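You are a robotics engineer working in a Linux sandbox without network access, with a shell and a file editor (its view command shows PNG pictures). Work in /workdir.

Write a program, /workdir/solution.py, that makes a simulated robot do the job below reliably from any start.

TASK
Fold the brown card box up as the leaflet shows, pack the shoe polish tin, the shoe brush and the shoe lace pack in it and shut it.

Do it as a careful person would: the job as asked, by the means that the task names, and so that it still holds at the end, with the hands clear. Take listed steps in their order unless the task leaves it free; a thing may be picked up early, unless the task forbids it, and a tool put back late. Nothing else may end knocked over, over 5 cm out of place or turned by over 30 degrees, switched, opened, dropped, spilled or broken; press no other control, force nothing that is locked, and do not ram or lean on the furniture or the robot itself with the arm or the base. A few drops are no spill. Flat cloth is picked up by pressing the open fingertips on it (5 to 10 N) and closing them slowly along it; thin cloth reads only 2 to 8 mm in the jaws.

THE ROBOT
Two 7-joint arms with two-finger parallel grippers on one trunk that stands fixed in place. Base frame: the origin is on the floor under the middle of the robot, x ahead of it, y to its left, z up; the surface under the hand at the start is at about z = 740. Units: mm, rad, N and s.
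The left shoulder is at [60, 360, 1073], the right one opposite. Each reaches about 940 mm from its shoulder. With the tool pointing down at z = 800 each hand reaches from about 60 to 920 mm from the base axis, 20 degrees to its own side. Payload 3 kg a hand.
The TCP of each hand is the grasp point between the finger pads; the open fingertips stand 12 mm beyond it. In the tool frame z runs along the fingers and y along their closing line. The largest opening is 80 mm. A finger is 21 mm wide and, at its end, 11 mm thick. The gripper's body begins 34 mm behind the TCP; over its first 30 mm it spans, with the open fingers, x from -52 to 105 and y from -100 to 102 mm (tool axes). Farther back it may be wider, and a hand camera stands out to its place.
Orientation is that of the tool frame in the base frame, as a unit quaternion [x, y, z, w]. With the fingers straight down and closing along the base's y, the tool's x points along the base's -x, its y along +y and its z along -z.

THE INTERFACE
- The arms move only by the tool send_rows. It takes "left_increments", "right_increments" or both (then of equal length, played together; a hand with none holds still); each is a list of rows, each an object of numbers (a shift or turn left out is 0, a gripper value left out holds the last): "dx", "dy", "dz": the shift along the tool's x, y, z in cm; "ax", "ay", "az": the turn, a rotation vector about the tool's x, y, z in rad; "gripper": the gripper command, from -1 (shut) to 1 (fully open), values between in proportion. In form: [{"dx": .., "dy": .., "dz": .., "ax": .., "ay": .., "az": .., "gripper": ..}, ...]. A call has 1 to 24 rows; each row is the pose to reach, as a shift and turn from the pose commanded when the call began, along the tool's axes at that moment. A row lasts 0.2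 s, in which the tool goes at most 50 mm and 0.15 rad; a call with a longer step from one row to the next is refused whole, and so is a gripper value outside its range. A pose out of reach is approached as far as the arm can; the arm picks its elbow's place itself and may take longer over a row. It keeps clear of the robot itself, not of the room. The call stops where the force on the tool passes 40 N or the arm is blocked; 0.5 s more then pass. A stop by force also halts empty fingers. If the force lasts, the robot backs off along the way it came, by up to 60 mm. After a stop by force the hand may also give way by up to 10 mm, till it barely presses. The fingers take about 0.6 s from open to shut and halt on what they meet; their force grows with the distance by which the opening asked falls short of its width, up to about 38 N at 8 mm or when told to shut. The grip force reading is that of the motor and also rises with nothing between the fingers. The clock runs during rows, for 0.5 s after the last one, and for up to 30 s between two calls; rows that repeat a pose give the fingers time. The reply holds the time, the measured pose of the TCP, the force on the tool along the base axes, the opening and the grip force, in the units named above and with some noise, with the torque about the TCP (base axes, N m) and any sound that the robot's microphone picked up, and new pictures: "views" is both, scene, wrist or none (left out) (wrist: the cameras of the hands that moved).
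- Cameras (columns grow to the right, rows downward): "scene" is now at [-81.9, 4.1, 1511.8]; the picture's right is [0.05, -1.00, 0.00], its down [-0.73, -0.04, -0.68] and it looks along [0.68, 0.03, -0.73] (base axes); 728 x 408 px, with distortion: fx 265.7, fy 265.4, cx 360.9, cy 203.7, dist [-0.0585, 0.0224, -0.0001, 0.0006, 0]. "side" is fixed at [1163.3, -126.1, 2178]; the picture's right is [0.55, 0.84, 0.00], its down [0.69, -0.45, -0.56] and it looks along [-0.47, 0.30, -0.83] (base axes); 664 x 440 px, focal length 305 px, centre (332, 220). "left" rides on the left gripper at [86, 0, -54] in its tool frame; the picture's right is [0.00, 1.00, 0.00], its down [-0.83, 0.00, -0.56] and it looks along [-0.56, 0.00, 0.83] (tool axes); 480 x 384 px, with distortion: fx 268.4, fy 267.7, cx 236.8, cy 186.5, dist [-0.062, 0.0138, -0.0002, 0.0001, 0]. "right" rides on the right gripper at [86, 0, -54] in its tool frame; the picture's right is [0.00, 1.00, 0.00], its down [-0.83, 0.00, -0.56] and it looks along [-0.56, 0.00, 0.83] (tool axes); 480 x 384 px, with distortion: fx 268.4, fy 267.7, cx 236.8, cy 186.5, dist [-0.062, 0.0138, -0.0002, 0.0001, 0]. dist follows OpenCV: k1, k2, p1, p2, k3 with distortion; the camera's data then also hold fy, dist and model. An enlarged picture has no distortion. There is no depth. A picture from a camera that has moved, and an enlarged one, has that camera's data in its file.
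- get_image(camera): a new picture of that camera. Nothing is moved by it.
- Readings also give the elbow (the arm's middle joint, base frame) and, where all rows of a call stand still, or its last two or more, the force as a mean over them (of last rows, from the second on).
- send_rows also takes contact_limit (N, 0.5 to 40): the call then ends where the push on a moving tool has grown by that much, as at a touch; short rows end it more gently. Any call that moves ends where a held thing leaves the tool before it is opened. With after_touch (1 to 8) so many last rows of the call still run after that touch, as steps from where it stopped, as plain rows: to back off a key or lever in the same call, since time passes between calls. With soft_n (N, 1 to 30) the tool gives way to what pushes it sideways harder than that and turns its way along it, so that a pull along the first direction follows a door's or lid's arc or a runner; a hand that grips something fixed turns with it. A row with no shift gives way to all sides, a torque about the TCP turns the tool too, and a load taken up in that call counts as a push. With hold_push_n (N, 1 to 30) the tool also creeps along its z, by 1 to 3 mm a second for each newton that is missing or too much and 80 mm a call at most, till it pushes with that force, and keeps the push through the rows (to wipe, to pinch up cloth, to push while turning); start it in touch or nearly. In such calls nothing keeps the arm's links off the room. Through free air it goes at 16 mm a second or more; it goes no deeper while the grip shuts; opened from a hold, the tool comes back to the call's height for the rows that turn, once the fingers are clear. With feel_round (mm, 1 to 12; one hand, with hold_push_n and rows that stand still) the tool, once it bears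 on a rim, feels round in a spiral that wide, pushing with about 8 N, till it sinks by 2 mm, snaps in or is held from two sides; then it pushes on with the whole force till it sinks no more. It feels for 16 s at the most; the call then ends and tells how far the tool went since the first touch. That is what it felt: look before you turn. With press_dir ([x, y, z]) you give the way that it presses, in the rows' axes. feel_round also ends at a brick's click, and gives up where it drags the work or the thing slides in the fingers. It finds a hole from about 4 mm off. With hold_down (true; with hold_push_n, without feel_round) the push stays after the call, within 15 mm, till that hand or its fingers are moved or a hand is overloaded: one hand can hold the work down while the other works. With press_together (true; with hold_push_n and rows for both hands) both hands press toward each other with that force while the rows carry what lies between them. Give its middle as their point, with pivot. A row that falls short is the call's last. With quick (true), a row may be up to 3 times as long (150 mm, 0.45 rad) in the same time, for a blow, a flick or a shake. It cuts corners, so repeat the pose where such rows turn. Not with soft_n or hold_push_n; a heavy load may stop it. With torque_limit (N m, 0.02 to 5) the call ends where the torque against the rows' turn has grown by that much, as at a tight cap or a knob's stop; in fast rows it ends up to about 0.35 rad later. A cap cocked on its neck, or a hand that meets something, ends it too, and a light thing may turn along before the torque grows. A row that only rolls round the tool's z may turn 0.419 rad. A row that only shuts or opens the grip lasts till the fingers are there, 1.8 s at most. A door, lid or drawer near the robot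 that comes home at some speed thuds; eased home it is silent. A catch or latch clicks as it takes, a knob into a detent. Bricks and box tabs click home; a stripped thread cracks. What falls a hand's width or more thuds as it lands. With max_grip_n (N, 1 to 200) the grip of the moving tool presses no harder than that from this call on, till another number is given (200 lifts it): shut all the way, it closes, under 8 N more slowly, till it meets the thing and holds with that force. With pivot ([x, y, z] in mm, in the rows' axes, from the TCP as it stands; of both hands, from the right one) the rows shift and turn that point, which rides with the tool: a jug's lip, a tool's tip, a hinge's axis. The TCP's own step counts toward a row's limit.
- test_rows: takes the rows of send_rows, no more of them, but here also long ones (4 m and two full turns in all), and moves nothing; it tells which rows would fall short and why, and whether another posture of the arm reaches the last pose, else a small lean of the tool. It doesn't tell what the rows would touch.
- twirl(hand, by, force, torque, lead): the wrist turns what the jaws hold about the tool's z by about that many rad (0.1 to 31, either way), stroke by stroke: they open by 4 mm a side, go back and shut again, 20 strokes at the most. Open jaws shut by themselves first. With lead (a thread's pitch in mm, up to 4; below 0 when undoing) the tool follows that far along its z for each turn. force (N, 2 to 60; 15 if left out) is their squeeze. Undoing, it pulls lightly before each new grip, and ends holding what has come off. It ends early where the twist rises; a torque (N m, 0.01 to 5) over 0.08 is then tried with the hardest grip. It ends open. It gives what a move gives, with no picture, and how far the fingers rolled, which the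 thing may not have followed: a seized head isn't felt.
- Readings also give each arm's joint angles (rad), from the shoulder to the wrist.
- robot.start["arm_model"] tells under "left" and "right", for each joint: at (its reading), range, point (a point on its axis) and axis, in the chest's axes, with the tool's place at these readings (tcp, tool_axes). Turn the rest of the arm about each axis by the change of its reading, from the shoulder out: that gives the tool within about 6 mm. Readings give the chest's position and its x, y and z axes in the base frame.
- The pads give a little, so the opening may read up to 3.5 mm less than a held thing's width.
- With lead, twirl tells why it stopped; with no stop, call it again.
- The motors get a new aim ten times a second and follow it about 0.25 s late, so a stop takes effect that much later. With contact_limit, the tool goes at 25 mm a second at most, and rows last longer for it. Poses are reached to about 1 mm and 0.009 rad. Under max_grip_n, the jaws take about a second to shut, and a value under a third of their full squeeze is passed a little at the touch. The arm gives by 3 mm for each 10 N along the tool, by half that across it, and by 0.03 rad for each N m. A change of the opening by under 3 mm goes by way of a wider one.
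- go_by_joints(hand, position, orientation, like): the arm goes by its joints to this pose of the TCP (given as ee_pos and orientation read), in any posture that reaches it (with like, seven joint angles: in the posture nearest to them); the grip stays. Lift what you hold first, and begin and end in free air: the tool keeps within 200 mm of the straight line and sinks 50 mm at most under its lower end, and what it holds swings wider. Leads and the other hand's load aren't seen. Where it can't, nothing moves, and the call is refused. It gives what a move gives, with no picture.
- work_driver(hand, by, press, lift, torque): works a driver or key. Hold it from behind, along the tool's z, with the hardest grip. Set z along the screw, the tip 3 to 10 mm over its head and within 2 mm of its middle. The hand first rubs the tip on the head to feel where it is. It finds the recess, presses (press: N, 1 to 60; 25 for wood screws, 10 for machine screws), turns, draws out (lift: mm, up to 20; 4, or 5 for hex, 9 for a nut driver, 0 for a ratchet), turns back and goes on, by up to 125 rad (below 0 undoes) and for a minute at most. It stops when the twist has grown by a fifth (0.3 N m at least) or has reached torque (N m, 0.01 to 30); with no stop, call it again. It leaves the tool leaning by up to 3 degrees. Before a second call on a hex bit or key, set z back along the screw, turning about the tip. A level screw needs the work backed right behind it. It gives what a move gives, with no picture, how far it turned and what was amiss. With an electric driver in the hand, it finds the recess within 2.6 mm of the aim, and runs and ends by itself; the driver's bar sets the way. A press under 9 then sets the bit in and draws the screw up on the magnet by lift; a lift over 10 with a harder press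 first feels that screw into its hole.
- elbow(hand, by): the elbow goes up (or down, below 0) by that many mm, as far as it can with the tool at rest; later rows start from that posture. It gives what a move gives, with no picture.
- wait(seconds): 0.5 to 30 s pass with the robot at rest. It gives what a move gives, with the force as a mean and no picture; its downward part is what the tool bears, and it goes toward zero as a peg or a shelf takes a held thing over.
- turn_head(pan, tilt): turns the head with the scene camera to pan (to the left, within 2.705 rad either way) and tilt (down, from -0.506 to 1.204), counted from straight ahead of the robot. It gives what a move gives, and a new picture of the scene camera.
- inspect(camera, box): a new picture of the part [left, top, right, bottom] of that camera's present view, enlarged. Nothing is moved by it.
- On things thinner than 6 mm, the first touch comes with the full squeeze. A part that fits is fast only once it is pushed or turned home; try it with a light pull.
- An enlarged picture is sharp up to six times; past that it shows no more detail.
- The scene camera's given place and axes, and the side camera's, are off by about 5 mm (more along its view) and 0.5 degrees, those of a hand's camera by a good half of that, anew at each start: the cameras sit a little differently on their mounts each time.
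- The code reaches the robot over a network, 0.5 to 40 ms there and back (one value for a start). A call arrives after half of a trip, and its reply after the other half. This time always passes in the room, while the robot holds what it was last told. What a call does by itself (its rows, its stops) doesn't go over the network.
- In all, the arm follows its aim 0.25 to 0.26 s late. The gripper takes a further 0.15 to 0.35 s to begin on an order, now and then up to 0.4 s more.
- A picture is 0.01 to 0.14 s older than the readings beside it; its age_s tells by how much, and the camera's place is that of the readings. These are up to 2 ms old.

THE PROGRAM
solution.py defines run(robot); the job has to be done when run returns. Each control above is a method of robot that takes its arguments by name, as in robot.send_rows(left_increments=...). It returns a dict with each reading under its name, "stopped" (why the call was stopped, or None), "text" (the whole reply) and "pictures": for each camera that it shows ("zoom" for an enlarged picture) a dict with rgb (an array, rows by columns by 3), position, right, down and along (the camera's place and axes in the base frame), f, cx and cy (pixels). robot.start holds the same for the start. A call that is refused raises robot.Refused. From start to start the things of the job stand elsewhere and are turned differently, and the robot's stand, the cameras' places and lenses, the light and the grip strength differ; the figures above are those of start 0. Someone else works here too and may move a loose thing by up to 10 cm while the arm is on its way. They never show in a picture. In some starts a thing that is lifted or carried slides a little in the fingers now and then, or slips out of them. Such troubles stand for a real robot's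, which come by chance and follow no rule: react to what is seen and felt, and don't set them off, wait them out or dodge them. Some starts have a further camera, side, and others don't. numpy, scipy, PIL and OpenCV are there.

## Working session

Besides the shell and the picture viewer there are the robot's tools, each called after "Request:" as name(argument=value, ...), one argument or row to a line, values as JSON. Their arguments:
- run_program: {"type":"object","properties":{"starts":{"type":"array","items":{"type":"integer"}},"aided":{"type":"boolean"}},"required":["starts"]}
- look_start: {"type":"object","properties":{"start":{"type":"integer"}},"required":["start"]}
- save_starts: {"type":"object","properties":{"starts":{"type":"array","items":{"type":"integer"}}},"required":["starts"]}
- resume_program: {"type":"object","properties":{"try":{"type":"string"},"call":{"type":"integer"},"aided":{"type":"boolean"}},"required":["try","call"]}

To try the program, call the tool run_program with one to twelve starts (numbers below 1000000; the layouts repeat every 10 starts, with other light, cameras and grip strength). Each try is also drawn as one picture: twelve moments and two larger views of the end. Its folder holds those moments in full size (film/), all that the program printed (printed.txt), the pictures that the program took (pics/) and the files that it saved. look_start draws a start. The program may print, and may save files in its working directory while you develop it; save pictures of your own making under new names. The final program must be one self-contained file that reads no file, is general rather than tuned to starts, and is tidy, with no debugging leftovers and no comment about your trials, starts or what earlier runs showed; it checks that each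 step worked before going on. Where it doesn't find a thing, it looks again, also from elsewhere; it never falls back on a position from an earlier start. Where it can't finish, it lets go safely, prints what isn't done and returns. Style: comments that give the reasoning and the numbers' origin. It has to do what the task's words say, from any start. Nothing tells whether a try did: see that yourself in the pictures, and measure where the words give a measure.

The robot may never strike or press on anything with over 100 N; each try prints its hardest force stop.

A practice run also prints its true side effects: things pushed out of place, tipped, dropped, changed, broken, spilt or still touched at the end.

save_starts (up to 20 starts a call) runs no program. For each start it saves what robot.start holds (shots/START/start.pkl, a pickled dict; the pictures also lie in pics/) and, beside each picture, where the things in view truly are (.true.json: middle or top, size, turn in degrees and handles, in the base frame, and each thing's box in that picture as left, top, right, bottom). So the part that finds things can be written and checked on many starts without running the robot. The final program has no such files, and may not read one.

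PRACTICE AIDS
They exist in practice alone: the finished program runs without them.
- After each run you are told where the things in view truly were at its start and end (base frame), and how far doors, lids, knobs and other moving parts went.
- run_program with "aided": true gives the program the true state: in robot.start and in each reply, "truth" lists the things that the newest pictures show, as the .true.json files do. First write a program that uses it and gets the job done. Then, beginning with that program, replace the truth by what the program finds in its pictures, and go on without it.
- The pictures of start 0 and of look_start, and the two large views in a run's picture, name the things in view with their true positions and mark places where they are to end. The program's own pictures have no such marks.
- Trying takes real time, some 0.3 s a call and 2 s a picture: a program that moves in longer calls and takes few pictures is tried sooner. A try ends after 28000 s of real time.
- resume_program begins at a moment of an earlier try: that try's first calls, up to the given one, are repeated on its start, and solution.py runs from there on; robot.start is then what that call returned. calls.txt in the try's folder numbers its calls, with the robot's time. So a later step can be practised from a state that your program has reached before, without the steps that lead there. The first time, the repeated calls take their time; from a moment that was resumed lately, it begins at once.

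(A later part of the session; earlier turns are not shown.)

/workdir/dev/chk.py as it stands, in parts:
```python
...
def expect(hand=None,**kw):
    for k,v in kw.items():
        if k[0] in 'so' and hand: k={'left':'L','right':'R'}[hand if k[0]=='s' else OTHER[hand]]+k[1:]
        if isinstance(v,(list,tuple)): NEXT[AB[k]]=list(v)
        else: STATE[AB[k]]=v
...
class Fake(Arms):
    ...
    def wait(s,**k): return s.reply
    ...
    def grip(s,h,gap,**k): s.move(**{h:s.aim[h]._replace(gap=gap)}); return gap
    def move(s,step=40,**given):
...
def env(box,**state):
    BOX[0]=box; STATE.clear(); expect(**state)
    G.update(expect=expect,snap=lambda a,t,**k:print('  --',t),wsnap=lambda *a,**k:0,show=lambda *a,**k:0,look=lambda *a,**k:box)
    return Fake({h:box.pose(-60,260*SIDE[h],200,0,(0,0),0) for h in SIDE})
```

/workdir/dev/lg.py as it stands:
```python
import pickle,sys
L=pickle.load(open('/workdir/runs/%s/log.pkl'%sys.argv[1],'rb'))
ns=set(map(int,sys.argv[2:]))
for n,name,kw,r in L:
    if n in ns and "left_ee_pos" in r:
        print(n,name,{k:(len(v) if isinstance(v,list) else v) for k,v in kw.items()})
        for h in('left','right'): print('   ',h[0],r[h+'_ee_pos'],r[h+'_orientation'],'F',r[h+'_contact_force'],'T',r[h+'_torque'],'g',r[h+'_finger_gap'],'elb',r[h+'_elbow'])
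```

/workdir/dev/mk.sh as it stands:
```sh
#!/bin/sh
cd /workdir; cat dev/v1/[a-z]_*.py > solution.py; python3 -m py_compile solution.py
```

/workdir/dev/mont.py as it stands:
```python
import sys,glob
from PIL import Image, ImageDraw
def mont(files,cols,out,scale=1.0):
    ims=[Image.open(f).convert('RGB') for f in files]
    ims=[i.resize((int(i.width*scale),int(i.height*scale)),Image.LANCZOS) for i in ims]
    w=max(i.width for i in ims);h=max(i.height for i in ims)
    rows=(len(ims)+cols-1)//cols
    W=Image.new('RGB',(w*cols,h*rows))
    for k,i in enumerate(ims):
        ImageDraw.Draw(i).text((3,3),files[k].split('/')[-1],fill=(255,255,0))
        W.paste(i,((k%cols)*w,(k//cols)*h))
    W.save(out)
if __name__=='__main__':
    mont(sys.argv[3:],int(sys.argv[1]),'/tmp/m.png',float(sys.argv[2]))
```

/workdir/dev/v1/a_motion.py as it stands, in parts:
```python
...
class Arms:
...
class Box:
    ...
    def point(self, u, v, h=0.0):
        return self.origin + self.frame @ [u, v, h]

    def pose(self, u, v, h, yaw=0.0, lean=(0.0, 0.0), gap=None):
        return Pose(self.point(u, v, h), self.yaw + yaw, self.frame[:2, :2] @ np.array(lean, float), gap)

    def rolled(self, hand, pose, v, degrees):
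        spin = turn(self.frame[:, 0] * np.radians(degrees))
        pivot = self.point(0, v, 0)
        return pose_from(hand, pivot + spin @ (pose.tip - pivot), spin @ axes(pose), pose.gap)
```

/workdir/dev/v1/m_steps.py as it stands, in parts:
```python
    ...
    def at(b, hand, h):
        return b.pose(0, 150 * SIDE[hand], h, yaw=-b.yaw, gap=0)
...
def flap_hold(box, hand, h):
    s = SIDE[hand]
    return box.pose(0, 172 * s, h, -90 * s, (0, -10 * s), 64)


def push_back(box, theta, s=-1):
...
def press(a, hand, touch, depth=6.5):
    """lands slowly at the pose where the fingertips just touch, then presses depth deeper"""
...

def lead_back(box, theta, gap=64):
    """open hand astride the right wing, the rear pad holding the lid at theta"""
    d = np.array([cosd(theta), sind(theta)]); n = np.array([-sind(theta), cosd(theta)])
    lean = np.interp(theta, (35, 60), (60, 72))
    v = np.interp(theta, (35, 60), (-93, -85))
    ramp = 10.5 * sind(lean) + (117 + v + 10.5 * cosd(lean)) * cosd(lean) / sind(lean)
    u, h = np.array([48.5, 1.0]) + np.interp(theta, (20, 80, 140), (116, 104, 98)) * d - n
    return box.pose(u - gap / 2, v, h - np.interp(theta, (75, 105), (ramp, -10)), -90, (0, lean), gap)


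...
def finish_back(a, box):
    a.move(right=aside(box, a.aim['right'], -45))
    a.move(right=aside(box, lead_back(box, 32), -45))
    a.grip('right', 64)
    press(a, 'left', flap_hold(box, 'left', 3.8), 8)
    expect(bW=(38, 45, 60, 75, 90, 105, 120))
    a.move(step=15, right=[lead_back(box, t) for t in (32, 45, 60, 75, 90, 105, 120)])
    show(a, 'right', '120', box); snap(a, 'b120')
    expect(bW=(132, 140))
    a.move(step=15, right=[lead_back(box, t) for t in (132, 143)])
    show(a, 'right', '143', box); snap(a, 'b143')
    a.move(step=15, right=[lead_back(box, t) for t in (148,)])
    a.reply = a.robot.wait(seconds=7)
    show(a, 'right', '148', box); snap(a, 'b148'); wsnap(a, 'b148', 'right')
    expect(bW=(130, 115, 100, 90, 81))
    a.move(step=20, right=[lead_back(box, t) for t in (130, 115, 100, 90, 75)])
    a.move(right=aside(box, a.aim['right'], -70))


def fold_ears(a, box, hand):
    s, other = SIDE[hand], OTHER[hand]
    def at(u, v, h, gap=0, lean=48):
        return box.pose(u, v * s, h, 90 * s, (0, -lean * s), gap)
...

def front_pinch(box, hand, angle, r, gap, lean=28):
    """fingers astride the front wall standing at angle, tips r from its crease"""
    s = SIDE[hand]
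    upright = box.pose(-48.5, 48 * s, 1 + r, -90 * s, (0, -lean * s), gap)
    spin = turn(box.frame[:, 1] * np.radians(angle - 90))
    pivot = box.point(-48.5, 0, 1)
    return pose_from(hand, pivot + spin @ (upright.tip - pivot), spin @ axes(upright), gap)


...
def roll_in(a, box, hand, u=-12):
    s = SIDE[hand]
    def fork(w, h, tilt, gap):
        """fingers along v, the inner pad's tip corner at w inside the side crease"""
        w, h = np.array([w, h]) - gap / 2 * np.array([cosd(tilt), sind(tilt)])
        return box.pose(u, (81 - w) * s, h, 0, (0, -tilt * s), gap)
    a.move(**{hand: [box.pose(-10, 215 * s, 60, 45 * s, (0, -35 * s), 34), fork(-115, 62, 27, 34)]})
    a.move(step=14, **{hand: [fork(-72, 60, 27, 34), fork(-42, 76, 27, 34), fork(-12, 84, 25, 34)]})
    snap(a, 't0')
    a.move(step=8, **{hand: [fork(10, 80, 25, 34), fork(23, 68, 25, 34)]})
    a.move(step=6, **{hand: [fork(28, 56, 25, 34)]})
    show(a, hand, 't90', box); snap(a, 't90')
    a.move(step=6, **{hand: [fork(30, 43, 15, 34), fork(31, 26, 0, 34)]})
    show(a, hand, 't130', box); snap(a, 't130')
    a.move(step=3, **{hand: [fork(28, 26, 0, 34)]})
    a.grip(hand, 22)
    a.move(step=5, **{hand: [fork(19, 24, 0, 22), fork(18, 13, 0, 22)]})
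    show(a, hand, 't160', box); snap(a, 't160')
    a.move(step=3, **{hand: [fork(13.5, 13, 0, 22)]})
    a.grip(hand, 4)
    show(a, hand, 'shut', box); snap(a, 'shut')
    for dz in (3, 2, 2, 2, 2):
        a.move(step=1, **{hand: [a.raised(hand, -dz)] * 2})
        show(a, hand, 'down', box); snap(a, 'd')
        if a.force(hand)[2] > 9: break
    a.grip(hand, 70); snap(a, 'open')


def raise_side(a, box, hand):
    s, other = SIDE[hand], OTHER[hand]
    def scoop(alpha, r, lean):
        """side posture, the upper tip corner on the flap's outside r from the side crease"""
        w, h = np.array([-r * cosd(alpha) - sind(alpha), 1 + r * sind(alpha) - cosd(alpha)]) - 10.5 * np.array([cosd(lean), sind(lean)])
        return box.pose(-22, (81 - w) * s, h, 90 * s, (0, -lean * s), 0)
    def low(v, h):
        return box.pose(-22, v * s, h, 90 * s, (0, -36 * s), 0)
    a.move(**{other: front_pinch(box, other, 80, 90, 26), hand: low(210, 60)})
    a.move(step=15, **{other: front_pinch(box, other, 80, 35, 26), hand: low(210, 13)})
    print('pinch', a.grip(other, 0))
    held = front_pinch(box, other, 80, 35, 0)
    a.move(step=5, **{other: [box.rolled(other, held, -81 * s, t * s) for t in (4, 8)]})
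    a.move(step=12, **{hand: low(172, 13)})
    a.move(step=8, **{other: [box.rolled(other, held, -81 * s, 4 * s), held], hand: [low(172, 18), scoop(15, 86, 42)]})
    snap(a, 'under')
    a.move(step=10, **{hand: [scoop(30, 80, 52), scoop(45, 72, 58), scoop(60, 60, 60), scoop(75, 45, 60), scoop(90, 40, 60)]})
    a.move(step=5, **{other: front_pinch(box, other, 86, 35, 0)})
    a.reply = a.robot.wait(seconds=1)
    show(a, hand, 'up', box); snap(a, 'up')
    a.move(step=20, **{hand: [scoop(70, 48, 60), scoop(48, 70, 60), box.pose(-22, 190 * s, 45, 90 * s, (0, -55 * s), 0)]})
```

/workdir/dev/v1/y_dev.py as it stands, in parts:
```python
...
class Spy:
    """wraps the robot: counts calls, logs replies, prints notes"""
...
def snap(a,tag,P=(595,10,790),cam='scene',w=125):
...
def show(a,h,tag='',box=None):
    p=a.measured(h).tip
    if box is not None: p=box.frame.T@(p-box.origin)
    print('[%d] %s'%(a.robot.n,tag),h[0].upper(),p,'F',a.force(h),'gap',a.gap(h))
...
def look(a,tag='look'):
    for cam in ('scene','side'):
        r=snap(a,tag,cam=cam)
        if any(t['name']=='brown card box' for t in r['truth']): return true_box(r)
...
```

```bash
cd /workdir && python3 - <<'E'
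s=open('/workdir/dev/v1/m_steps.py').read()
s=s.replace("def lead_back(box, theta, gap=64):","def lead_back(box, theta, gap=80):").replace("a.grip('right', 64)","a.grip('right', 80)")
s=s.replace("(-93, -85))","(-97, -90))")
a=s.index("    def at(u, v, h, gap=0, lean=48):"); b=s.index("def front_pinch")
s=s[:a]+'''    def at(u, v, gap, h=23, lean=60):
        return box.pose(u, v * s, h, 90 * s, (0, -lean * s), gap)
    def post(u, v, h=15, lean=0):
        return box.pose(u, v * s, h, 0, (lean, 0), 0)
    a.move(**{hand: at(28, 170, 80, 70), other: flap_hold(box, other, 60)})
    a.move(**{hand: at(28, 142, 80, 36), other: flap_hold(box, other, 20)})
    press(a, other, flap_hold(box, other, 3.8), 8)
    a.move(step=8, **{hand: at(28, 116, 80)})
    expect(hand, sbE=[15])
    a.grip(hand, 30)
    expect(hand, sbE=[42, 70, 90])
    a.move(step=8, **{hand: [at(12, 106, 30), at(4, 94, 30)] + [at(4, 85, 30)] * 6})
    show(a, hand, 'hook', box); snap(a, 'hook')
    expect(hand, sbE=[47])
    a.move(step=25, **{hand: [at(0, 125, 30, 26), at(-20, 160, 0, 50, 45), at(-68, 165, 0, 55, 20), post(-68, 165, 55, 10), post(20, 150, 45, 16)]})
    a.move(step=12, **{hand: [post(20, 132, 15, 16)]})
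    snap(a, 'post')
    expect(hand, sbE=[50, 70, 100, 125, 150])
    a.move(step=8, **{hand: [post(20, 120, 15, 16), post(9, 102, 15, 16), post(8, 82, 15, 16), post(13, 67, 15, 16), post(22, 58, 15, 16)]})
    a.reply = a.robot.wait(seconds=2.5)
    show(a, hand, 'bover', box); snap(a, 'bover')
    expect(hand, sbE=[120, 83])
    a.move(step=15, **{hand: [post(10, 70, 15, 16), post(6, 112, 17, 16)]})
    a.move(**{hand: [post(0, 155, 30, 5), post(-76, 155, 30)]})
    a.move(step=12, **{hand: [post(-76, 116)]})
    expect(hand, sfE=[25, 52, 82, 105, 125, 150])
    a.move(step=8, **{hand: [post(-45, 116), post(-27, 108), post(-14, 92), post(-12, 76), post(-15, 66), post(-23, 58)]})
    a.reply = a.robot.wait(seconds=2.5)
    show(a, hand, 'fover', box); snap(a, 'fover')
    expect(hand, sfE=[120, 83])
    a.move(step=15, **{hand: [post(-12, 70), post(-10, 112)]})
    a.move(**{hand: post(-10, 170, 70), other: flap_hold(box, other, 60)})


'''+s[b:]
s=s.replace("    a.move(step=5, **{other: [box.rolled(other, held, -81 * s, t * s) for t in (4, 8)]})\n    a.move(step=12, **{hand: low(172, 13)})","    a.move(step=5, **{other: [box.rolled(other, held, -81 * s, t * s) for t in (4, 8)]})\n    a.move(step=12, **{hand: low(172, 13)})")
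s=s.replace("    a.move(step=10, **{hand: [scoop(30, 80, 52)","    expect(hand, soW=[30, 45, 60, 75, 90], sfE=90, sbE=90)\n    a.move(step=10, **{hand: [scoop(30, 80, 52)")
s=s.replace("    a.move(step=5, **{other: front_pinch(box, other, 86, 35, 0)})","    expect(fW=[86])\n    a.move(step=5, **{other: front_pinch(box, other, 86, 35, 0)})")
s=s.replace("    a.move(step=20, **{hand: [scoop(70, 48, 60)","    expect(hand, soW=[70, 48, 45])\n    a.move(step=20, **{hand: [scoop(70, 48, 60)")
s=s.replace("    a.move(step=14, **{hand: [fork(-72","    expect(hand, soW=[45, 60, 83])\n    a.move(step=14, **{hand: [fork(-72")
s=s.replace("    a.move(step=8, **{hand: [fork(10, 80","    expect(hand, soW=[90], sWt=[20, 46], siW=[10, 15])\n    a.move(step=8, **{hand: [fork(10, 80")
s=s.replace("    a.move(step=6, **{hand: [fork(28, 56","    expect(hand, sWt=[65], siW=[23])\n    a.move(step=6, **{hand: [fork(28, 56")
s=s.replace("    a.move(step=6, **{hand: [fork(30, 43","    expect(hand, sWt=[75], siW=[35, 65])\n    a.move(step=6, **{hand: [fork(30, 43")
s=s.replace("    a.move(step=5, **{hand: [fork(19, 24","    expect(hand, sWt=[80], siW=[75, 85])\n    a.move(step=5, **{hand: [fork(19, 24")
open('/workdir/dev/v1/m_steps.py','w').write(s)
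E
cat > /tmp/c.py <<'E'
import sys; sys.path.insert(0,'/workdir/dev')
from chk import *
box=Box([590,10,740],0); a=env(box,fW=80,bW=38)
a.aim['right']=push_back(box,33); a.aim['left']=flap_hold(box,'left',75)
finish_back(a,box); fold_ears(a,box,'right'); fold_ears(a,box,'left'); raise_side(a,box,'right'); roll_in(a,box,'right')
E
python3 /tmp/c.py | grep -v "tip./table -6"
```

```text
finish_back:6 R.root/Rw -1@4.7; R.tip+/Rw -1@5.4
  -- b120
finish_back:7 R.root/Rw -0@2.0; R.tip+/Rw -3@2.0
  -- b143
finish_back:8 R.root/Rw -2@1.0; R.tip+/Rw -6@0.5
  -- b148
finish_back:9 R.body/Rw 5@5.0; R.root/Rw -2@0.2; R.tip+/Rw -5@0.2
fold_ears:11 L.tip+/LiW 0@0.1; L.tip-/LiW 0@0.1
fold_ears:15 R.block/RiW 4@1.0
fold_ears:16 R.block/RiW 4@1.0; R.tip+/RbE -2@1.0
fold_ears:17 R.block/RiW 4@0.2; R.body/RfE 5@3.0; R.body/Rw 3@3.0; R.tip+/RbE -3@1.0
  -- hook
fold_ears:18 R.block/RiW 4@0.1
  -- post
fold_ears:20 R.block/Lid 4@5.0; R.block/Rw 4@5.0; R.cam/fW 5@5.0; R.root/RbE -2@3.0; R.tip+/RbE -3@2.0
  -- bover
fold_ears:21 R.root/RbE 0@1.1; R.tip+/RbE -1@0.7
fold_ears:24 R.root/RfE -3@1.2; R.tip+/RfE -6@2.5; R.tip-/RfE -2@1.5
  -- fover
fold_ears:25 R.root/RfE -2@0.7; R.tip+/RfE -2@1.0
fold_ears:26 L.tip+/LiW 0@0.1; L.tip-/LiW 0@0.1
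fold_ears:31 L.block/LiW 4@1.0
fold_ears:32 L.block/LiW 4@1.0; L.tip-/LbE -2@1.0
fold_ears:33 L.block/LiW 4@0.2; L.body/LfE 5@3.0; L.body/Lw 3@3.0; L.tip-/LbE -3@1.0
  -- hook
fold_ears:34 L.block/LiW 4@0.1
  -- post
fold_ears:36 L.block/Lid 4@5.0; L.block/Lw 4@5.0; L.cam/fW 5@5.0; L.root/LbE -2@3.0; L.tip-/LbE -3@2.0
  -- bover
fold_ears:37 L.root/LbE 0@1.1; L.tip-/LbE -1@0.7
fold_ears:40 L.root/LfE -3@1.2; L.tip+/LfE -2@1.5; L.tip-/LfE -6@2.5
  -- fover
fold_ears:41 L.root/LfE -2@0.7; L.tip-/LfE -2@1.0
fold_ears:42 R.tip+/RiW 0@0.1; R.tip-/RiW 0@0.1
raise_side:45 L.root/fW -1@1.0; L.tip+/fW -1@1.0; L.tip-/fW -1@1.0
pinch 0
raise_side:46 L.root/fW -1@2.0; L.tip+/fW -1@1.0; L.tip-/fW -2@2.0
raise_side:48 L.root/fW -1@1.0; L.tip+/fW -1@2.0; L.tip-/fW -1@1.0
  -- under
raise_side:49 R.body/RiW 3@2.8; R.body/Rw -1@5.0; R.root/RiW -2@1.0; R.tip+/RWt 1@3.5; R.tip+/RiW -5@0.5; R.tip+/RoW -0@5.0; R.tip-/RWt 1@3.5; R.tip-/RiW -5@0.5; R.tip-/RoW -0@5.0
raise_side:50 L.root/fW -1@1.0; L.tip+/fW -1@1.0; L.tip-/fW -1@1.0
  -- up
raise_side:51 R.body/RiW 3@1.7; R.body/Rw 3@0.3; R.tip+/RWt 1@1.2; R.tip+/RiW 0@2.0; R.tip+/RoW 0@1.0; R.tip-/RWt 1@1.2; R.tip-/RiW 0@2.0; R.tip-/RoW 0@1.0
roll_in:53 R.root/RiW -2@2.5; R.tip+/RiW -6@1.3
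  -- t0
roll_in:54 R.root/RiW -1@0.2; R.tip+/RiW -6@0.2
roll_in:55 R.tip+/RiW -1@1.0
  -- t90
roll_in:56 R.tip+/RiW -2@1.0
  -- t130
roll_in:57 R.tip+/RiW -1@1.0
roll_in:58 R.root/RWt -1@1.0; R.root/RfE 1@1.0; R.root/RoW -1@1.0; R.tip+/RiW -4@1.0; R.tip-/RfE 1@1.0; R.tip-/RoW -1@1.0
roll_in:59 R.body/RWt 3@2.0; R.body/RiW 3@2.0; R.body/RoW 4@2.0; R.tip+/RiW -0@1.0
  -- t160
roll_in:60 R.body/RWt 3@1.0; R.body/RiW 3@1.0; R.body/RoW 4@1.0; R.tip+/RiW -3@1.0
roll_in:61 R.body/RWt 3@1.0; R.body/RiW 3@1.0; R.body/RoW 4@1.0; R.root/RWt -2@1.0; R.root/RfE 0@1.0; R.root/RiW -2@1.0; R.root/RoW -2@1.0; R.tip+/RiW -4@1.0; R.tip-/RfE 0@1.0; R.tip-/RoW -2@1.0
  -- shut
roll_in:62 R.body/RWt 0@1.0; R.body/RfE 2@1.0; R.body/RiW 0@1.0; R.body/RoW 1@1.0; R.root/RWt -2@1.0; R.root/RfE 0@1.0; R.root/RiW -3@1.0; R.root/RoW -2@1.0; R.tip+/RiW -2@1.0; R.tip-/RfE 0@1.0; R.tip-/RoW -2@1.0
  -- d
roll_in:63 R.body/RWt 0@1.0; R.body/RfE 2@1.0; R.body/RiW 0@1.0; R.body/RoW 1@1.0
  -- open
```

```bash
cd /workdir && sed -i 's/scoop(75, 45, 60), scoop(90, 40, 60)\]/scoop(75, 42, 60), scoop(90, 32, 61)]/; s/\[scoop(70, 48, 60), scoop(48, 70, 60), box/[scoop(70, 44, 60), scoop(48, 70, 60), box/' dev/v1/m_steps.py && cat > dev/v1/z_run.py <<'E'

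def run(robot):
    a=Arms(Spy(robot,47))
    box=look(a)
    finish_back(a,box)
    box=look(a)
    fold_ears(a,box,'right')
    box=look(a)
    fold_ears(a,box,'left')
    box=look(a)
    raise_side(a,box,'right')
    roll_in(a,box,'right')
E
sh dev/mk.sh
```

```text
(no output)
```

Request:
resume_program(
  try="019_start9",
  call=47,
  aided=true,
)

```text
start 9: the program ran to its end; ended at 228 s after 103 calls; force stops 0; side effects: care box front is still touched; care box right inner is still touched; picture: runs/030_start9/film.png
truly, at the start (base frame, mm): brown card box middle [613.0, -2.0, 741.0], turned -90.0 degrees; shoe polish tin middle [624.0, 334.0, 749.0], turned -86.0 degrees; brown card box inside top [617.0, -2.0, 742.0], turned -90.0 degrees; shoe brush middle [615.0, -334.0, 751.0], turned -88.0 degrees; shoe lace pack middle [728.0, -262.0, 749.0], turned -78.0 degrees; brown card box right front ear middle [541.0, -101.0, 741.0], turned to -0.0 degrees (shut 90.0, open 0.0); brown card box right inner wall middle [614.0, -165.0, 741.0], turned to -0.0 degrees (shut 90.0, open 0.0); brown card box right wall top middle [614.0, -137.0, 741.0], turned to -0.0 degrees (shut 90.0, open 0.0); brown card box left inner wall middle [613.0, 161.0, 741.0], turned to -0.0 degrees (shut 90.0, open 0.0); brown card box right outer wall middle [613.0, -109.0, 741.0], turned to -0.0 degrees (shut 90.0, open 0.0); brown card box left wall top middle [613.0, 134.0, 741.0], turned to -0.0 degrees (shut 90.0, open 0.0); brown card box left outer wall middle [613.0, 105.0, 741.0], turned to -0.0 degrees (shut 90.0, open 0.0); brown card box left front ear middle [540.0, 97.0, 741.0], turned to -0.0 degrees (shut 90.0, open 0.0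); brown card box left back ear middle [686.0, 98.0, 741.0], turned to 0.0 degrees (shut 90.0, open 0.0); brown card box front wall middle [539.0, -2.0, 741.0], turned to 0.0 degrees (shut 90.0, open 0.0); brown card box right back ear middle [686.0, -101.0, 741.0], turned to 0.0 degrees (shut 90.0, open 0.0)
truly, at the end (base frame, mm): brown card box middle [656.0, 20.0, 741.0], turned -87.0 degrees; shoe polish tin middle [624.0, 334.0, 749.0], turned -86.0 degrees; brown card box inside top [660.0, 20.0, 742.0], turned -87.0 degrees; shoe brush middle [615.0, -334.0, 751.0], turned -88.0 degrees; shoe lace pack middle [728.0, -262.0, 749.0], turned -78.0 degrees; brown card box right outer wall middle [661.0, -87.0, 741.0], turned to -0.1 degrees (shut 90.0, open 0.0); brown card box right front ear middle [611.0, -81.0, 765.0], turned to 1.4 degrees (shut 90.0, open 0.0); brown card box right back ear middle [698.0, -60.0, 771.0], turned to 81.0 degrees (shut 90.0, open 0.0); brown card box left front ear middle [602.0, 117.0, 766.0], turned to 1.3 degrees (shut 90.0, open 0.0); brown card box front wall middle [606.0, 18.0, 767.0], turned to 86.2 degrees (shut 90.0, open 0.0); brown card box right inner wall middle [662.0, -116.0, 771.0], turned to 2.9 degrees (shut 90.0, open 0.0); brown card box right wall top middle [662.0, -113.0, 743.0], turned to 81.3 degrees (shut 90.0, open 0.0); brown card box left outer wall middle [651.0, 127.0, 742.0], turned to 0.7 degrees (shut 90.0, open 0.0); brown card box left back ear middle [690.0, 103.0, 771.0], turned to 81.3 degrees (shut 90.0, open 0.0); brown card box back wall middle [714.0, 23.0, 766.0], turned to 68.7 degrees (shut 90.0, open 0.0); brown card box left wall top middle [650.0, 155.0, 742.0], turned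 to 1.1 degrees (shut 90.0, open 0.0)
truly, parts that move: brown card box right front ear turns from 90 (shut) to 0 (open) degrees: -0 at the start, -1.2 to 1.5 on the way, 1.4 at the end; brown card box right inner wall turns from 90 (shut) to 0 (open) degrees: -0 at the start, -0 to 14.1 on the way, 2.9 at the end; brown card box right wall top turns from 90 (shut) to 0 (open) degrees: -0 at the start, -0.2 to 154.3 on the way, 81.3 at the end; brown card box left inner wall turns from 90 (shut) to 0 (open) degrees: -0 at the start, -0 to 0.2 on the way, 0.2 at the end; brown card box right outer wall turns from 90 (shut) to 0 (open) degrees: -0 at the start, -0.6 to 1.6 on the way, -0.1 at the end; brown card box left wall top turns from 90 (shut) to 0 (open) degrees: -0 at the start, -0.2 to 3.1 on the way, 1.1 at the end; brown card box left outer wall turns from 90 (shut) to 0 (open) degrees: -0 at the start, -0.1 to 2.5 on the way, 0.7 at the end; brown card box left front ear turns from 90 (shut) to 0 (open) degrees: -0 at the start, -1.2 to 1.6 on the way, 1.3 at the end
 bover R [ 21.1 -58.7  15.1] F [-0.3 -0.2 -0.1] gap 0.1
[80] bover box[591, 11, 742] y2 t0 LbE=-1 LfE=-1 RbE=144 RfE=-1 bW=72 fW=81
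[85] fover R [-23.1 -57.8  15.6] F [-0.5  1.3  1.6] gap 0.1
[86] fover box[620, 19, 741] y11 t0 LbE=-1 LfE=-1 RWt=1 RbE=81 RfE=2 fW=93
[89] look box[623, 19, 741] y13 t0 LbE=-1 LfE=-1 RWt=1 RbE=81 RfE=2
[94] press R [ 661.7 -149.4  743.4] F [-3.5 -0.8 17.9] gap 64.4
[97] hook L [ 3.2 85.3 22.6] F [ 0.1  0.4 -0.1] gap 30.2
[98] hook box[622, 19, 741] y13 t0 LbE=88 LfE=-1 RbE=81 RfE=1
[102] post box[623, 19, 741] y13 t0 LbE=45 LfE=-1 RbE=81 RfE=1
[104] bover L [21.5 58.3 15.1] F [-0.3  0.3 -0.2] gap 0.0
[105] bover box[623, 19, 742] y13 t0 LbE=145 LfE=-1 RbE=81 RfE=1 bW=69 fW=81
[110] fover L [-22.8  58.   15. ] F [-0.2 -0.3  1.4] gap 0.0
[111] fover box[655, 18, 741] y3 t0 LWt=1 LbE=81 LfE=1 RbE=81 RfE=1 fW=97
[114] look box[656, 19, 741] y2 t0 LWt=1 LbE=81 LfE=1 RLidw=2 RbE=81 RfE=1
pinch 1.6
[122] under box[657, 22, 742] y3 t0 LWt=1 LbE=81 LfE=1 LoW=1 RWt=21 RbE=81 RfE=1 RiW=14 RoW=2 bW=69 fW=80
[125] up R [-21.9 -87.5  23.8] F [-0.3  0.1  0.4] gap 0.0
[126] up box[656, 20, 741] y3 t0 LWt=1 LbE=81 LfE=1 LoW=1 RWt=154 RbE=89 RfE=2 RiW=9 bW=69 fW=86
[130] t0 box[656, 20, 741] y2 t0 LWt=1 LbE=81 LfE=1 LoW=1 RLidw=2 RWt=86 RbE=81 RfE=1 RiW=3 fW=86
[132] t90 R [-11.8 -68.3  49. ] F [-1.1 -0.6 -0.5] gap 33.4
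[133] t90 box[656, 20, 741] y2 t0 LWt=1 LbE=81 LfE=1 LoW=1 RLidw=2 RWt=86 RbE=81 RfE=1 RiW=3 fW=86
[134] t130 R [-10.4 -68.7  27.3] F [ 1.6 -2.2  1.1] gap 33.4
[135] t130 box[656, 21, 741] y3 t0 LWt=1 LbE=81 LfE=1 LoW=1 RWt=86 RbE=81 RfE=1 RiW=3 bW=69 fW=86
[138] t160 R [-11.8 -74.1  14.5] F [-1.   0.4  5.5] gap 21.4
[139] t160 box[656, 20, 741] y3 t0 LWt=1 LbE=81 LfE=1 LoW=1 RWt=86 RbE=81 RfE=1 RiW=3 bW=69 fW=86
[141] shut R [-11.6 -79.   14.4] F [-0.6 -0.3  4. ] gap 3.1
[142] shut box[656, 20, 741] y3 t0 LWt=1 LbE=81 LfE=1 LoW=1 RWt=81 RbE=81 RfE=1 RiW=3 bW=69 fW=86
[143] down R [-11.5 -78.5  13.4] F [ 0.8 -0.1  6.9] gap 3.1
[144] d box[656, 20, 741] y3 t0 LWt=1 LbE=81 LfE=1 LoW=1 RWt=82 RbE=81 RfE=1 RiW=3 bW=69 fW=86
[145] down R [-11.5 -78.3  12.7] F [-1.4 -0.1  9. ] gap 3.1
[146] d box[656, 20, 741] y3 t0 LWt=1 LbE=81 LfE=1 LoW=1 RWt=82 RbE=81 RfE=1 RiW=3 bW=69 fW=86
[147] down R [-11.3 -78.5  12.2] F [-1.2 -1.4 12.8] gap 3.1
[148] d box[656, 20, 741] y3 t0 LWt=1 LbE=81 LfE=1 LoW=1 RWt=82 RbE=81 RfE=1 RiW=3 RoW=-1 bW=69 fW=86
[150] open box[656, 20, 741] y3 t0 LWt=1 LbE=81 LfE=1 LoW=1 RWt=81 RbE=81 RfE=1 RiW=3 bW=69 fW=86
```

```bash
cd /workdir && head -24 runs/030_start9/printed.txt | cut -c1-200
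```

```text
[49] look box[590, 11, 741] y2 t0 LfE=-1 Lid=1 RLidw=2 bW=38
[54] press L [584.  182.2 743.5] F [-4.2  1.7 19.6] gap 63.4
[55] 120 R [-40.7 -91.3  97.8] F [ 0.6 -0.4  0.1] gap 79.9
[56] b120 box[590, 10, 741] y2 t0 LfE=-1 Lid=4 RLidw=7 RfE=-1
[57] 143 R [-69.9 -90.6  71.8] F [ 0.8 -0.4  0.2] gap 79.9
[58] b143 box[590, 10, 741] y2 t0 LfE=-1 RLidw=7 RfE=-1
[60] 148 R [-74.4 -90.4  64.8] F [ 0.4 -0.1  0.8] gap 79.9
[61] b148 box[590, 10, 741] y2 t0 LbE=-4 LfE=-1 RLidw=10 RfE=-1
[62] b148 box[590, 10, 741] y2 t0 LbE=-4 LfE=-1 RLidw=9 RfE=-1
[65] look box[590, 10, 741] y2 t0 LbE=-1 LfE=-1 RLidw=2 RbE=-1 RfE=-1
[69] press L [583.7 181.1 743.3] F [-8.4  2.  19.5] gap 63.4
[72] hook R [  3.9 -85.9  23.2] F [-0.2 -0.5  0.2] gap 29.5
[73] hook box[590, 11, 741] y2 t0 LbE=-1 LfE=-1 RLidw=2 RbE=86 RfE=-1
[77] post box[590, 11, 741] y2 t0 LbE=-1 LfE=-1 RLidw=2 RbE=44 RfE=-1
[79] bover R [ 21.1 -58.7  15.1] F [-0.3 -0.2 -0.1] gap 0.1
[80] bover box[591, 11, 742] y2 t0 LbE=-1 LfE=-1 RbE=144 RfE=-1 bW=72 fW=81
[85] fover R [-23.1 -57.8  15.6] F [-0.5  1.3  1.6] gap 0.1
[86] fover box[620, 19, 741] y11 t0 LbE=-1 LfE=-1 RWt=1 RbE=81 RfE=2 fW=93
[89] look box[623, 19, 741] y13 t0 LbE=-1 LfE=-1 RWt=1 RbE=81 RfE=2
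[94] press R [ 661.7 -149.4  743.4] F [-3.5 -0.8 17.9] gap 64.4
[97] hook L [ 3.2 85.3 22.6] F [ 0.1  0.4 -0.1] gap 30.2
[98] hook box[622, 19, 741] y13 t0 LbE=88 LfE=-1 RbE=81 RfE=1
[102] post box[623, 19, 741] y13 t0 LbE=45 LfE=-1 RbE=81 RfE=1
[104] bover L [21.5 58.3 15.1] F [-0.3  0.3 -0.2] gap 0.0
```

```bash
cd /workdir && ls runs/030_start9/s*.png | head -16 | xargs -n1 basename | tr '\n' ' '; python3 dev/mont.py 2 0.9 runs/030_start9/s09*.png runs/030_start9/s10*.png runs/030_start9/s14*.png runs/030_start9/s15*.png; python3 dev/lg.py 030_start9 81 82 83 84 | cut -c1-170
```

```text
s01_look.png s02_b120.png s03_b143.png s04_b148.png s05_b148.png s06_look.png s07_hook.png s08_post.png s09_bover.png s10_fover.png s11_look.png s12_hook.png s13_post.png s14_bover.png s15_fover.png s16_look.png 81 send_rows {'right_increments': 5}
    l [584.0, 183.0, 755.2] [0.691, 0.718, -0.059, 0.061] F [-3.8, 1.8, 18.1] T [0.18, 0.12, 0.04] g 63.4 elb [311.7, 377.9, 1274.2]
    r [596.9, -101.9, 768.5] [-0.019, 0.99, 0.006, 0.139] F [0.5, 0.3, 0.7] T [0.0, 0.0, 0.0] g 0.1 elb [298.3, -272.2, 1276.4]
82 send_rows {'right_increments': 4}
    l [584.0, 183.0, 755.2] [0.691, 0.718, -0.059, 0.061] F [-3.6, 1.0, 18.5] T [0.17, 0.1, 0.05] g 63.6 elb [318.1, 379.8, 1275.0]
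    r [520.5, -147.8, 783.5] [-0.02, 1.0, 0.002, 0.0] F [-0.1, 0.2, 0.1] T [-0.04, -0.01, 0.0] g 0.1 elb [276.5, -332.2, 1317.7]
83 send_rows {'right_increments': 4}
    l [584.0, 183.0, 755.2] [0.691, 0.718, -0.059, 0.061] F [-4.5, 0.1, 17.7] T [0.18, 0.1, 0.05] g 63.6 elb [315.9, 378.0, 1275.7]
    r [519.0, -109.1, 767.4] [-0.02, 1.0, 0.001, -0.002] F [-0.9, 0.7, -0.2] T [0.0, 0.0, -0.02] g 0.1 elb [289.2, -315.4, 1301.2]
84 send_rows {'right_increments': 17}
    l [586.4, 183.5, 755.1] [0.689, 0.72, -0.058, 0.062] F [2.9, 0.4, 14.5] T [0.13, 0.15, 0.13] g 63.5 elb [319.1, 377.9, 1274.6]
    r [569.2, -48.5, 767.6] [-0.02, 1.0, 0.003, -0.002] F [0.1, 0.4, 1.6] T [0.09, -0.07, 0.0] g 0.1 elb [312.8, -288.1, 1266.3]
```

View /tmp/m.png

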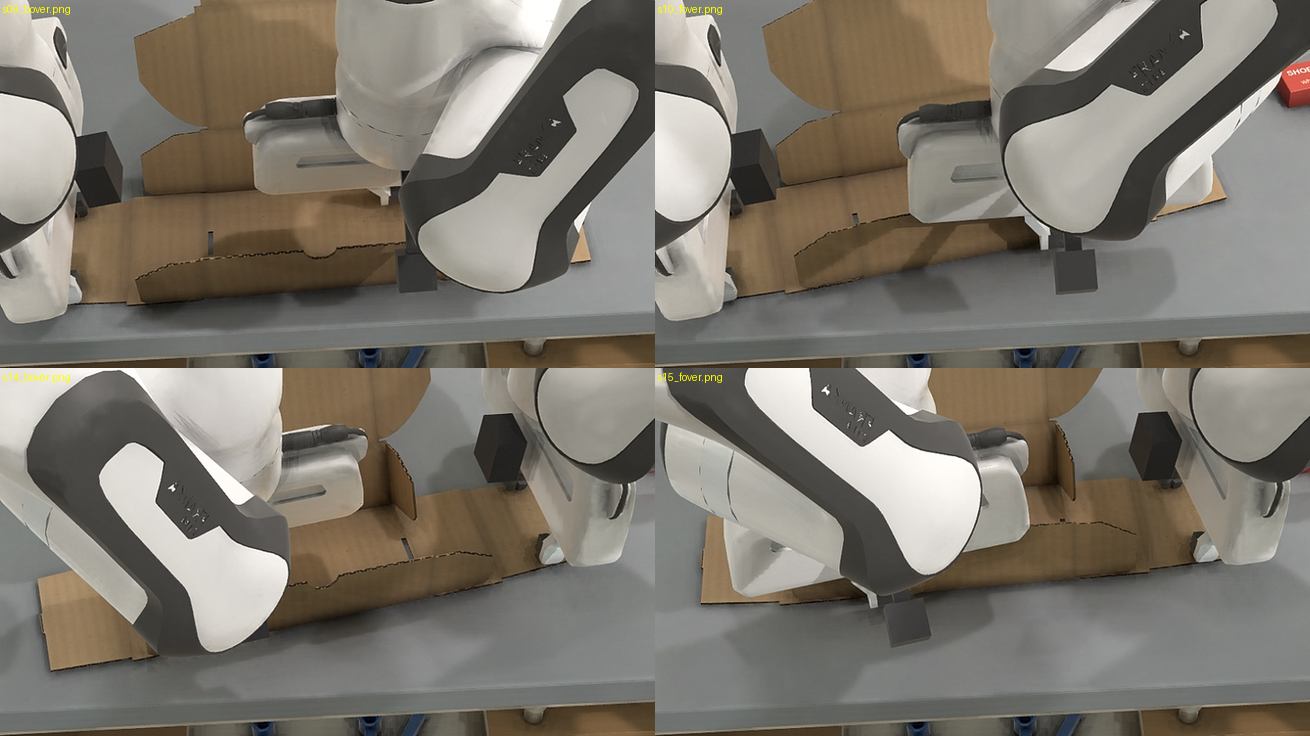

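```bash
cd /workdir && cat >> dev/v1/y_dev.py <<'E'
def peek(a,box,u,v,h,tag='peek',w=24,cam='scene'):
    return snap(a,tag,P=box.point(u,v,h),w=w,cam=cam)
E
cat > dev/v1/z_run.py <<'E'

def run(robot):
    a=Arms(Spy(robot,83))
    a.aim['right']=a.aim['right']._replace(gap=0)
    box=look(a)
    peek(a,box,55,30,30)
    for u in (-68,-63,-58,-53,-48,-42):
        a.move(step=4,right=[box.pose(u,-116,15,0,(0,0),0)]*2)
        show(a,'right',u,box); peek(a,box,-50,-90,30,w=50)
E
sh dev/mk.sh
```

```text
(no output)
```

Request:
resume_program(
  try="030_start9",
  call=82,
  aided=true,
)

```text
start 9: the program ran to its end; ended at 134 s after 15 calls; force stops 0; side effects: care box front is still touched; care box right front ear is still touched; care box left inner is still touched; picture: runs/031_start9/film.png
truly, at the start (base frame, mm): brown card box middle [613.0, -2.0, 741.0], turned -90.0 degrees; shoe polish tin middle [624.0, 334.0, 749.0], turned -86.0 degrees; brown card box inside top [617.0, -2.0, 742.0], turned -90.0 degrees; shoe brush middle [615.0, -334.0, 751.0], turned -88.0 degrees; shoe lace pack middle [728.0, -262.0, 749.0], turned -78.0 degrees; brown card box right front ear middle [541.0, -101.0, 741.0], turned to -0.0 degrees (shut 90.0, open 0.0); brown card box right inner wall middle [614.0, -165.0, 741.0], turned to -0.0 degrees (shut 90.0, open 0.0); brown card box right wall top middle [614.0, -137.0, 741.0], turned to -0.0 degrees (shut 90.0, open 0.0); brown card box left inner wall middle [613.0, 161.0, 741.0], turned to -0.0 degrees (shut 90.0, open 0.0); brown card box right outer wall middle [613.0, -109.0, 741.0], turned to -0.0 degrees (shut 90.0, open 0.0); brown card box left wall top middle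 [613.0, 134.0, 741.0], turned to -0.0 degrees (shut 90.0, open 0.0); brown card box left outer wall middle [613.0, 105.0, 741.0], turned to -0.0 degrees (shut 90.0, open 0.0); brown card box left front ear middle [540.0, 97.0, 741.0], turned to -0.0 degrees (shut 90.0, open 0.0); brown card box left back ear middle [686.0, 98.0, 741.0], turned to 0.0 degrees (shut 90.0, open 0.0); brown card box front wall middle [539.0, -2.0, 741.0], turned to 0.0 degrees (shut 90.0, open 0.0); brown card box right back ear middle [686.0, -101.0, 741.0], turned to 0.0 degrees (shut 90.0, open 0.0)
truly, at the end (base frame, mm): brown card box middle [594.0, 10.0, 742.0], turned -87.0 degrees; shoe polish tin middle [624.0, 334.0, 749.0], turned -86.0 degrees; brown card box inside top [598.0, 10.0, 743.0], turned -87.0 degrees; shoe brush middle [615.0, -334.0, 751.0], turned -88.0 degrees; shoe lace pack middle [728.0, -262.0, 749.0], turned -78.0 degrees; brown card box left inner wall middle [585.0, 173.0, 741.0], turned to 0.2 degrees (shut 90.0, open 0.0); brown card box right front ear middle [562.0, -90.0, 764.0], turned to 11.9 degrees (shut 90.0, open 0.0); brown card box left wall top middle [587.0, 145.0, 741.0], turned to -0.2 degrees (shut 90.0, open 0.0); brown card box right outer wall middle [600.0, -97.0, 742.0], turned to -2.3 degrees (shut 90.0, open 0.0); brown card box right wall top middle [601.0, -125.0, 741.0], turned to 1.9 degrees (shut 90.0, open 0.0); brown card box left outer wall middle [588.0, 117.0, 741.0], turned to 0.6 degrees (shut 90.0, open 0.0); brown card box right inner wall middle [603.0, -152.0, 741.0], turned to 0.3 degrees (shut 90.0, open 0.0); brown card box left front ear middle [547.0, 107.0, 764.0], turned to -1.2 degrees (shut 90.0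, open 0.0); brown card box right back ear middle [636.0, -69.0, 773.0], turned to 81.2 degrees (shut 90.0, open 0.0); brown card box left back ear middle [646.0, 113.0, 763.0], turned to -1.1 degrees (shut 90.0, open 0.0); brown card box front wall middle [553.0, 8.0, 766.0], turned to 108.5 degrees (shut 90.0, open 0.0)
truly, parts that move: brown card box right front ear turns from 90 (shut) to 0 (open) degrees: -0 at the start, -1.2 to 11.9 on the way, 11.9 at the end; brown card box right inner wall turns from 90 (shut) to 0 (open) degrees: -0 at the start, -0 to 0.3 on the way, 0.3 at the end; brown card box right wall top turns from 90 (shut) to 0 (open) degrees: -0 at the start, -0.2 to 1.9 on the way, 1.9 at the end; brown card box left inner wall turns from 90 (shut) to 0 (open) degrees: -0 at the start, -0 to 0.2 on the way, 0.2 at the end; brown card box right outer wall turns from 90 (shut) to 0 (open) degrees: -0 at the start, -2.3 to 0.1 on the way, -2.3 at the end; brown card box left wall top turns from 90 (shut) to 0 (open) degrees: -0 at the start, -0.2 to -0 on the way, -0.2 at the end; brown card box left outer wall turns from 90 (shut) to 0 (open) degrees: -0 at the start, -0 to 0.6 on the way, 0.6 at the end; brown card box left front ear turns from 90 (shut) to 0 (open) degrees: -0 at the start, -1.2 to -0 on the way, -1.2 at the end
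[85] look box[590, 10, 741] y2 t0 LbE=-1 LfE=-1 RbE=81 RfE=-1
[86] peek box[590, 10, 741] y2 t0 LbE=-1 LfE=-1 RbE=81 RfE=-1
[87] -68 R [ -68.3 -115.6   15.1] F [-0.8 -1.6  2.9] gap 0.0
[88] peek box[590, 10, 741] y2 t0 LbE=-1 LfE=-1 RbE=81 fW=81
[89] -63 R [ -63.4 -115.7   15.4] F [-0.7  0.3  4.4] gap 0.0
[90] peek box[590, 10, 741] y2 t0 LbE=-1 LfE=-1 RbE=81 RfE=1 fW=87
[91] -58 R [ -58.3 -115.6   15.4] F [-1.  -0.1  4. ] gap 0.0
[92] peek box[590, 10, 741] y2 t0 LbE=-1 LfE=-1 RbE=81 RfE=4 fW=92
[93] -53 R [ -53.5 -115.7   15.2] F [-0.2  0.1  4.4] gap 0.0
[94] peek box[590, 10, 741] y2 t0 LbE=-1 LfE=-1 RbE=81 RfE=10 fW=98
[95] -48 R [ -48.6 -115.7   15.4] F [-0.8 -0.2  2.9] gap 0.0
[96] peek box[591, 10, 741] y2 t0 LbE=-1 LfE=-1 RbE=81 RfE=12 RoW=-1 fW=102
[97] -42 R [ -42.7 -115.7   15.4] F [-3.5 -2.2  5. ] gap 0.0
[98] peek box[594, 10, 742] y3 t1 LbE=-1 LfE=-1 LoW=1 RWt=2 RbE=81 RfE=12 RoW=-2 fW=108
```

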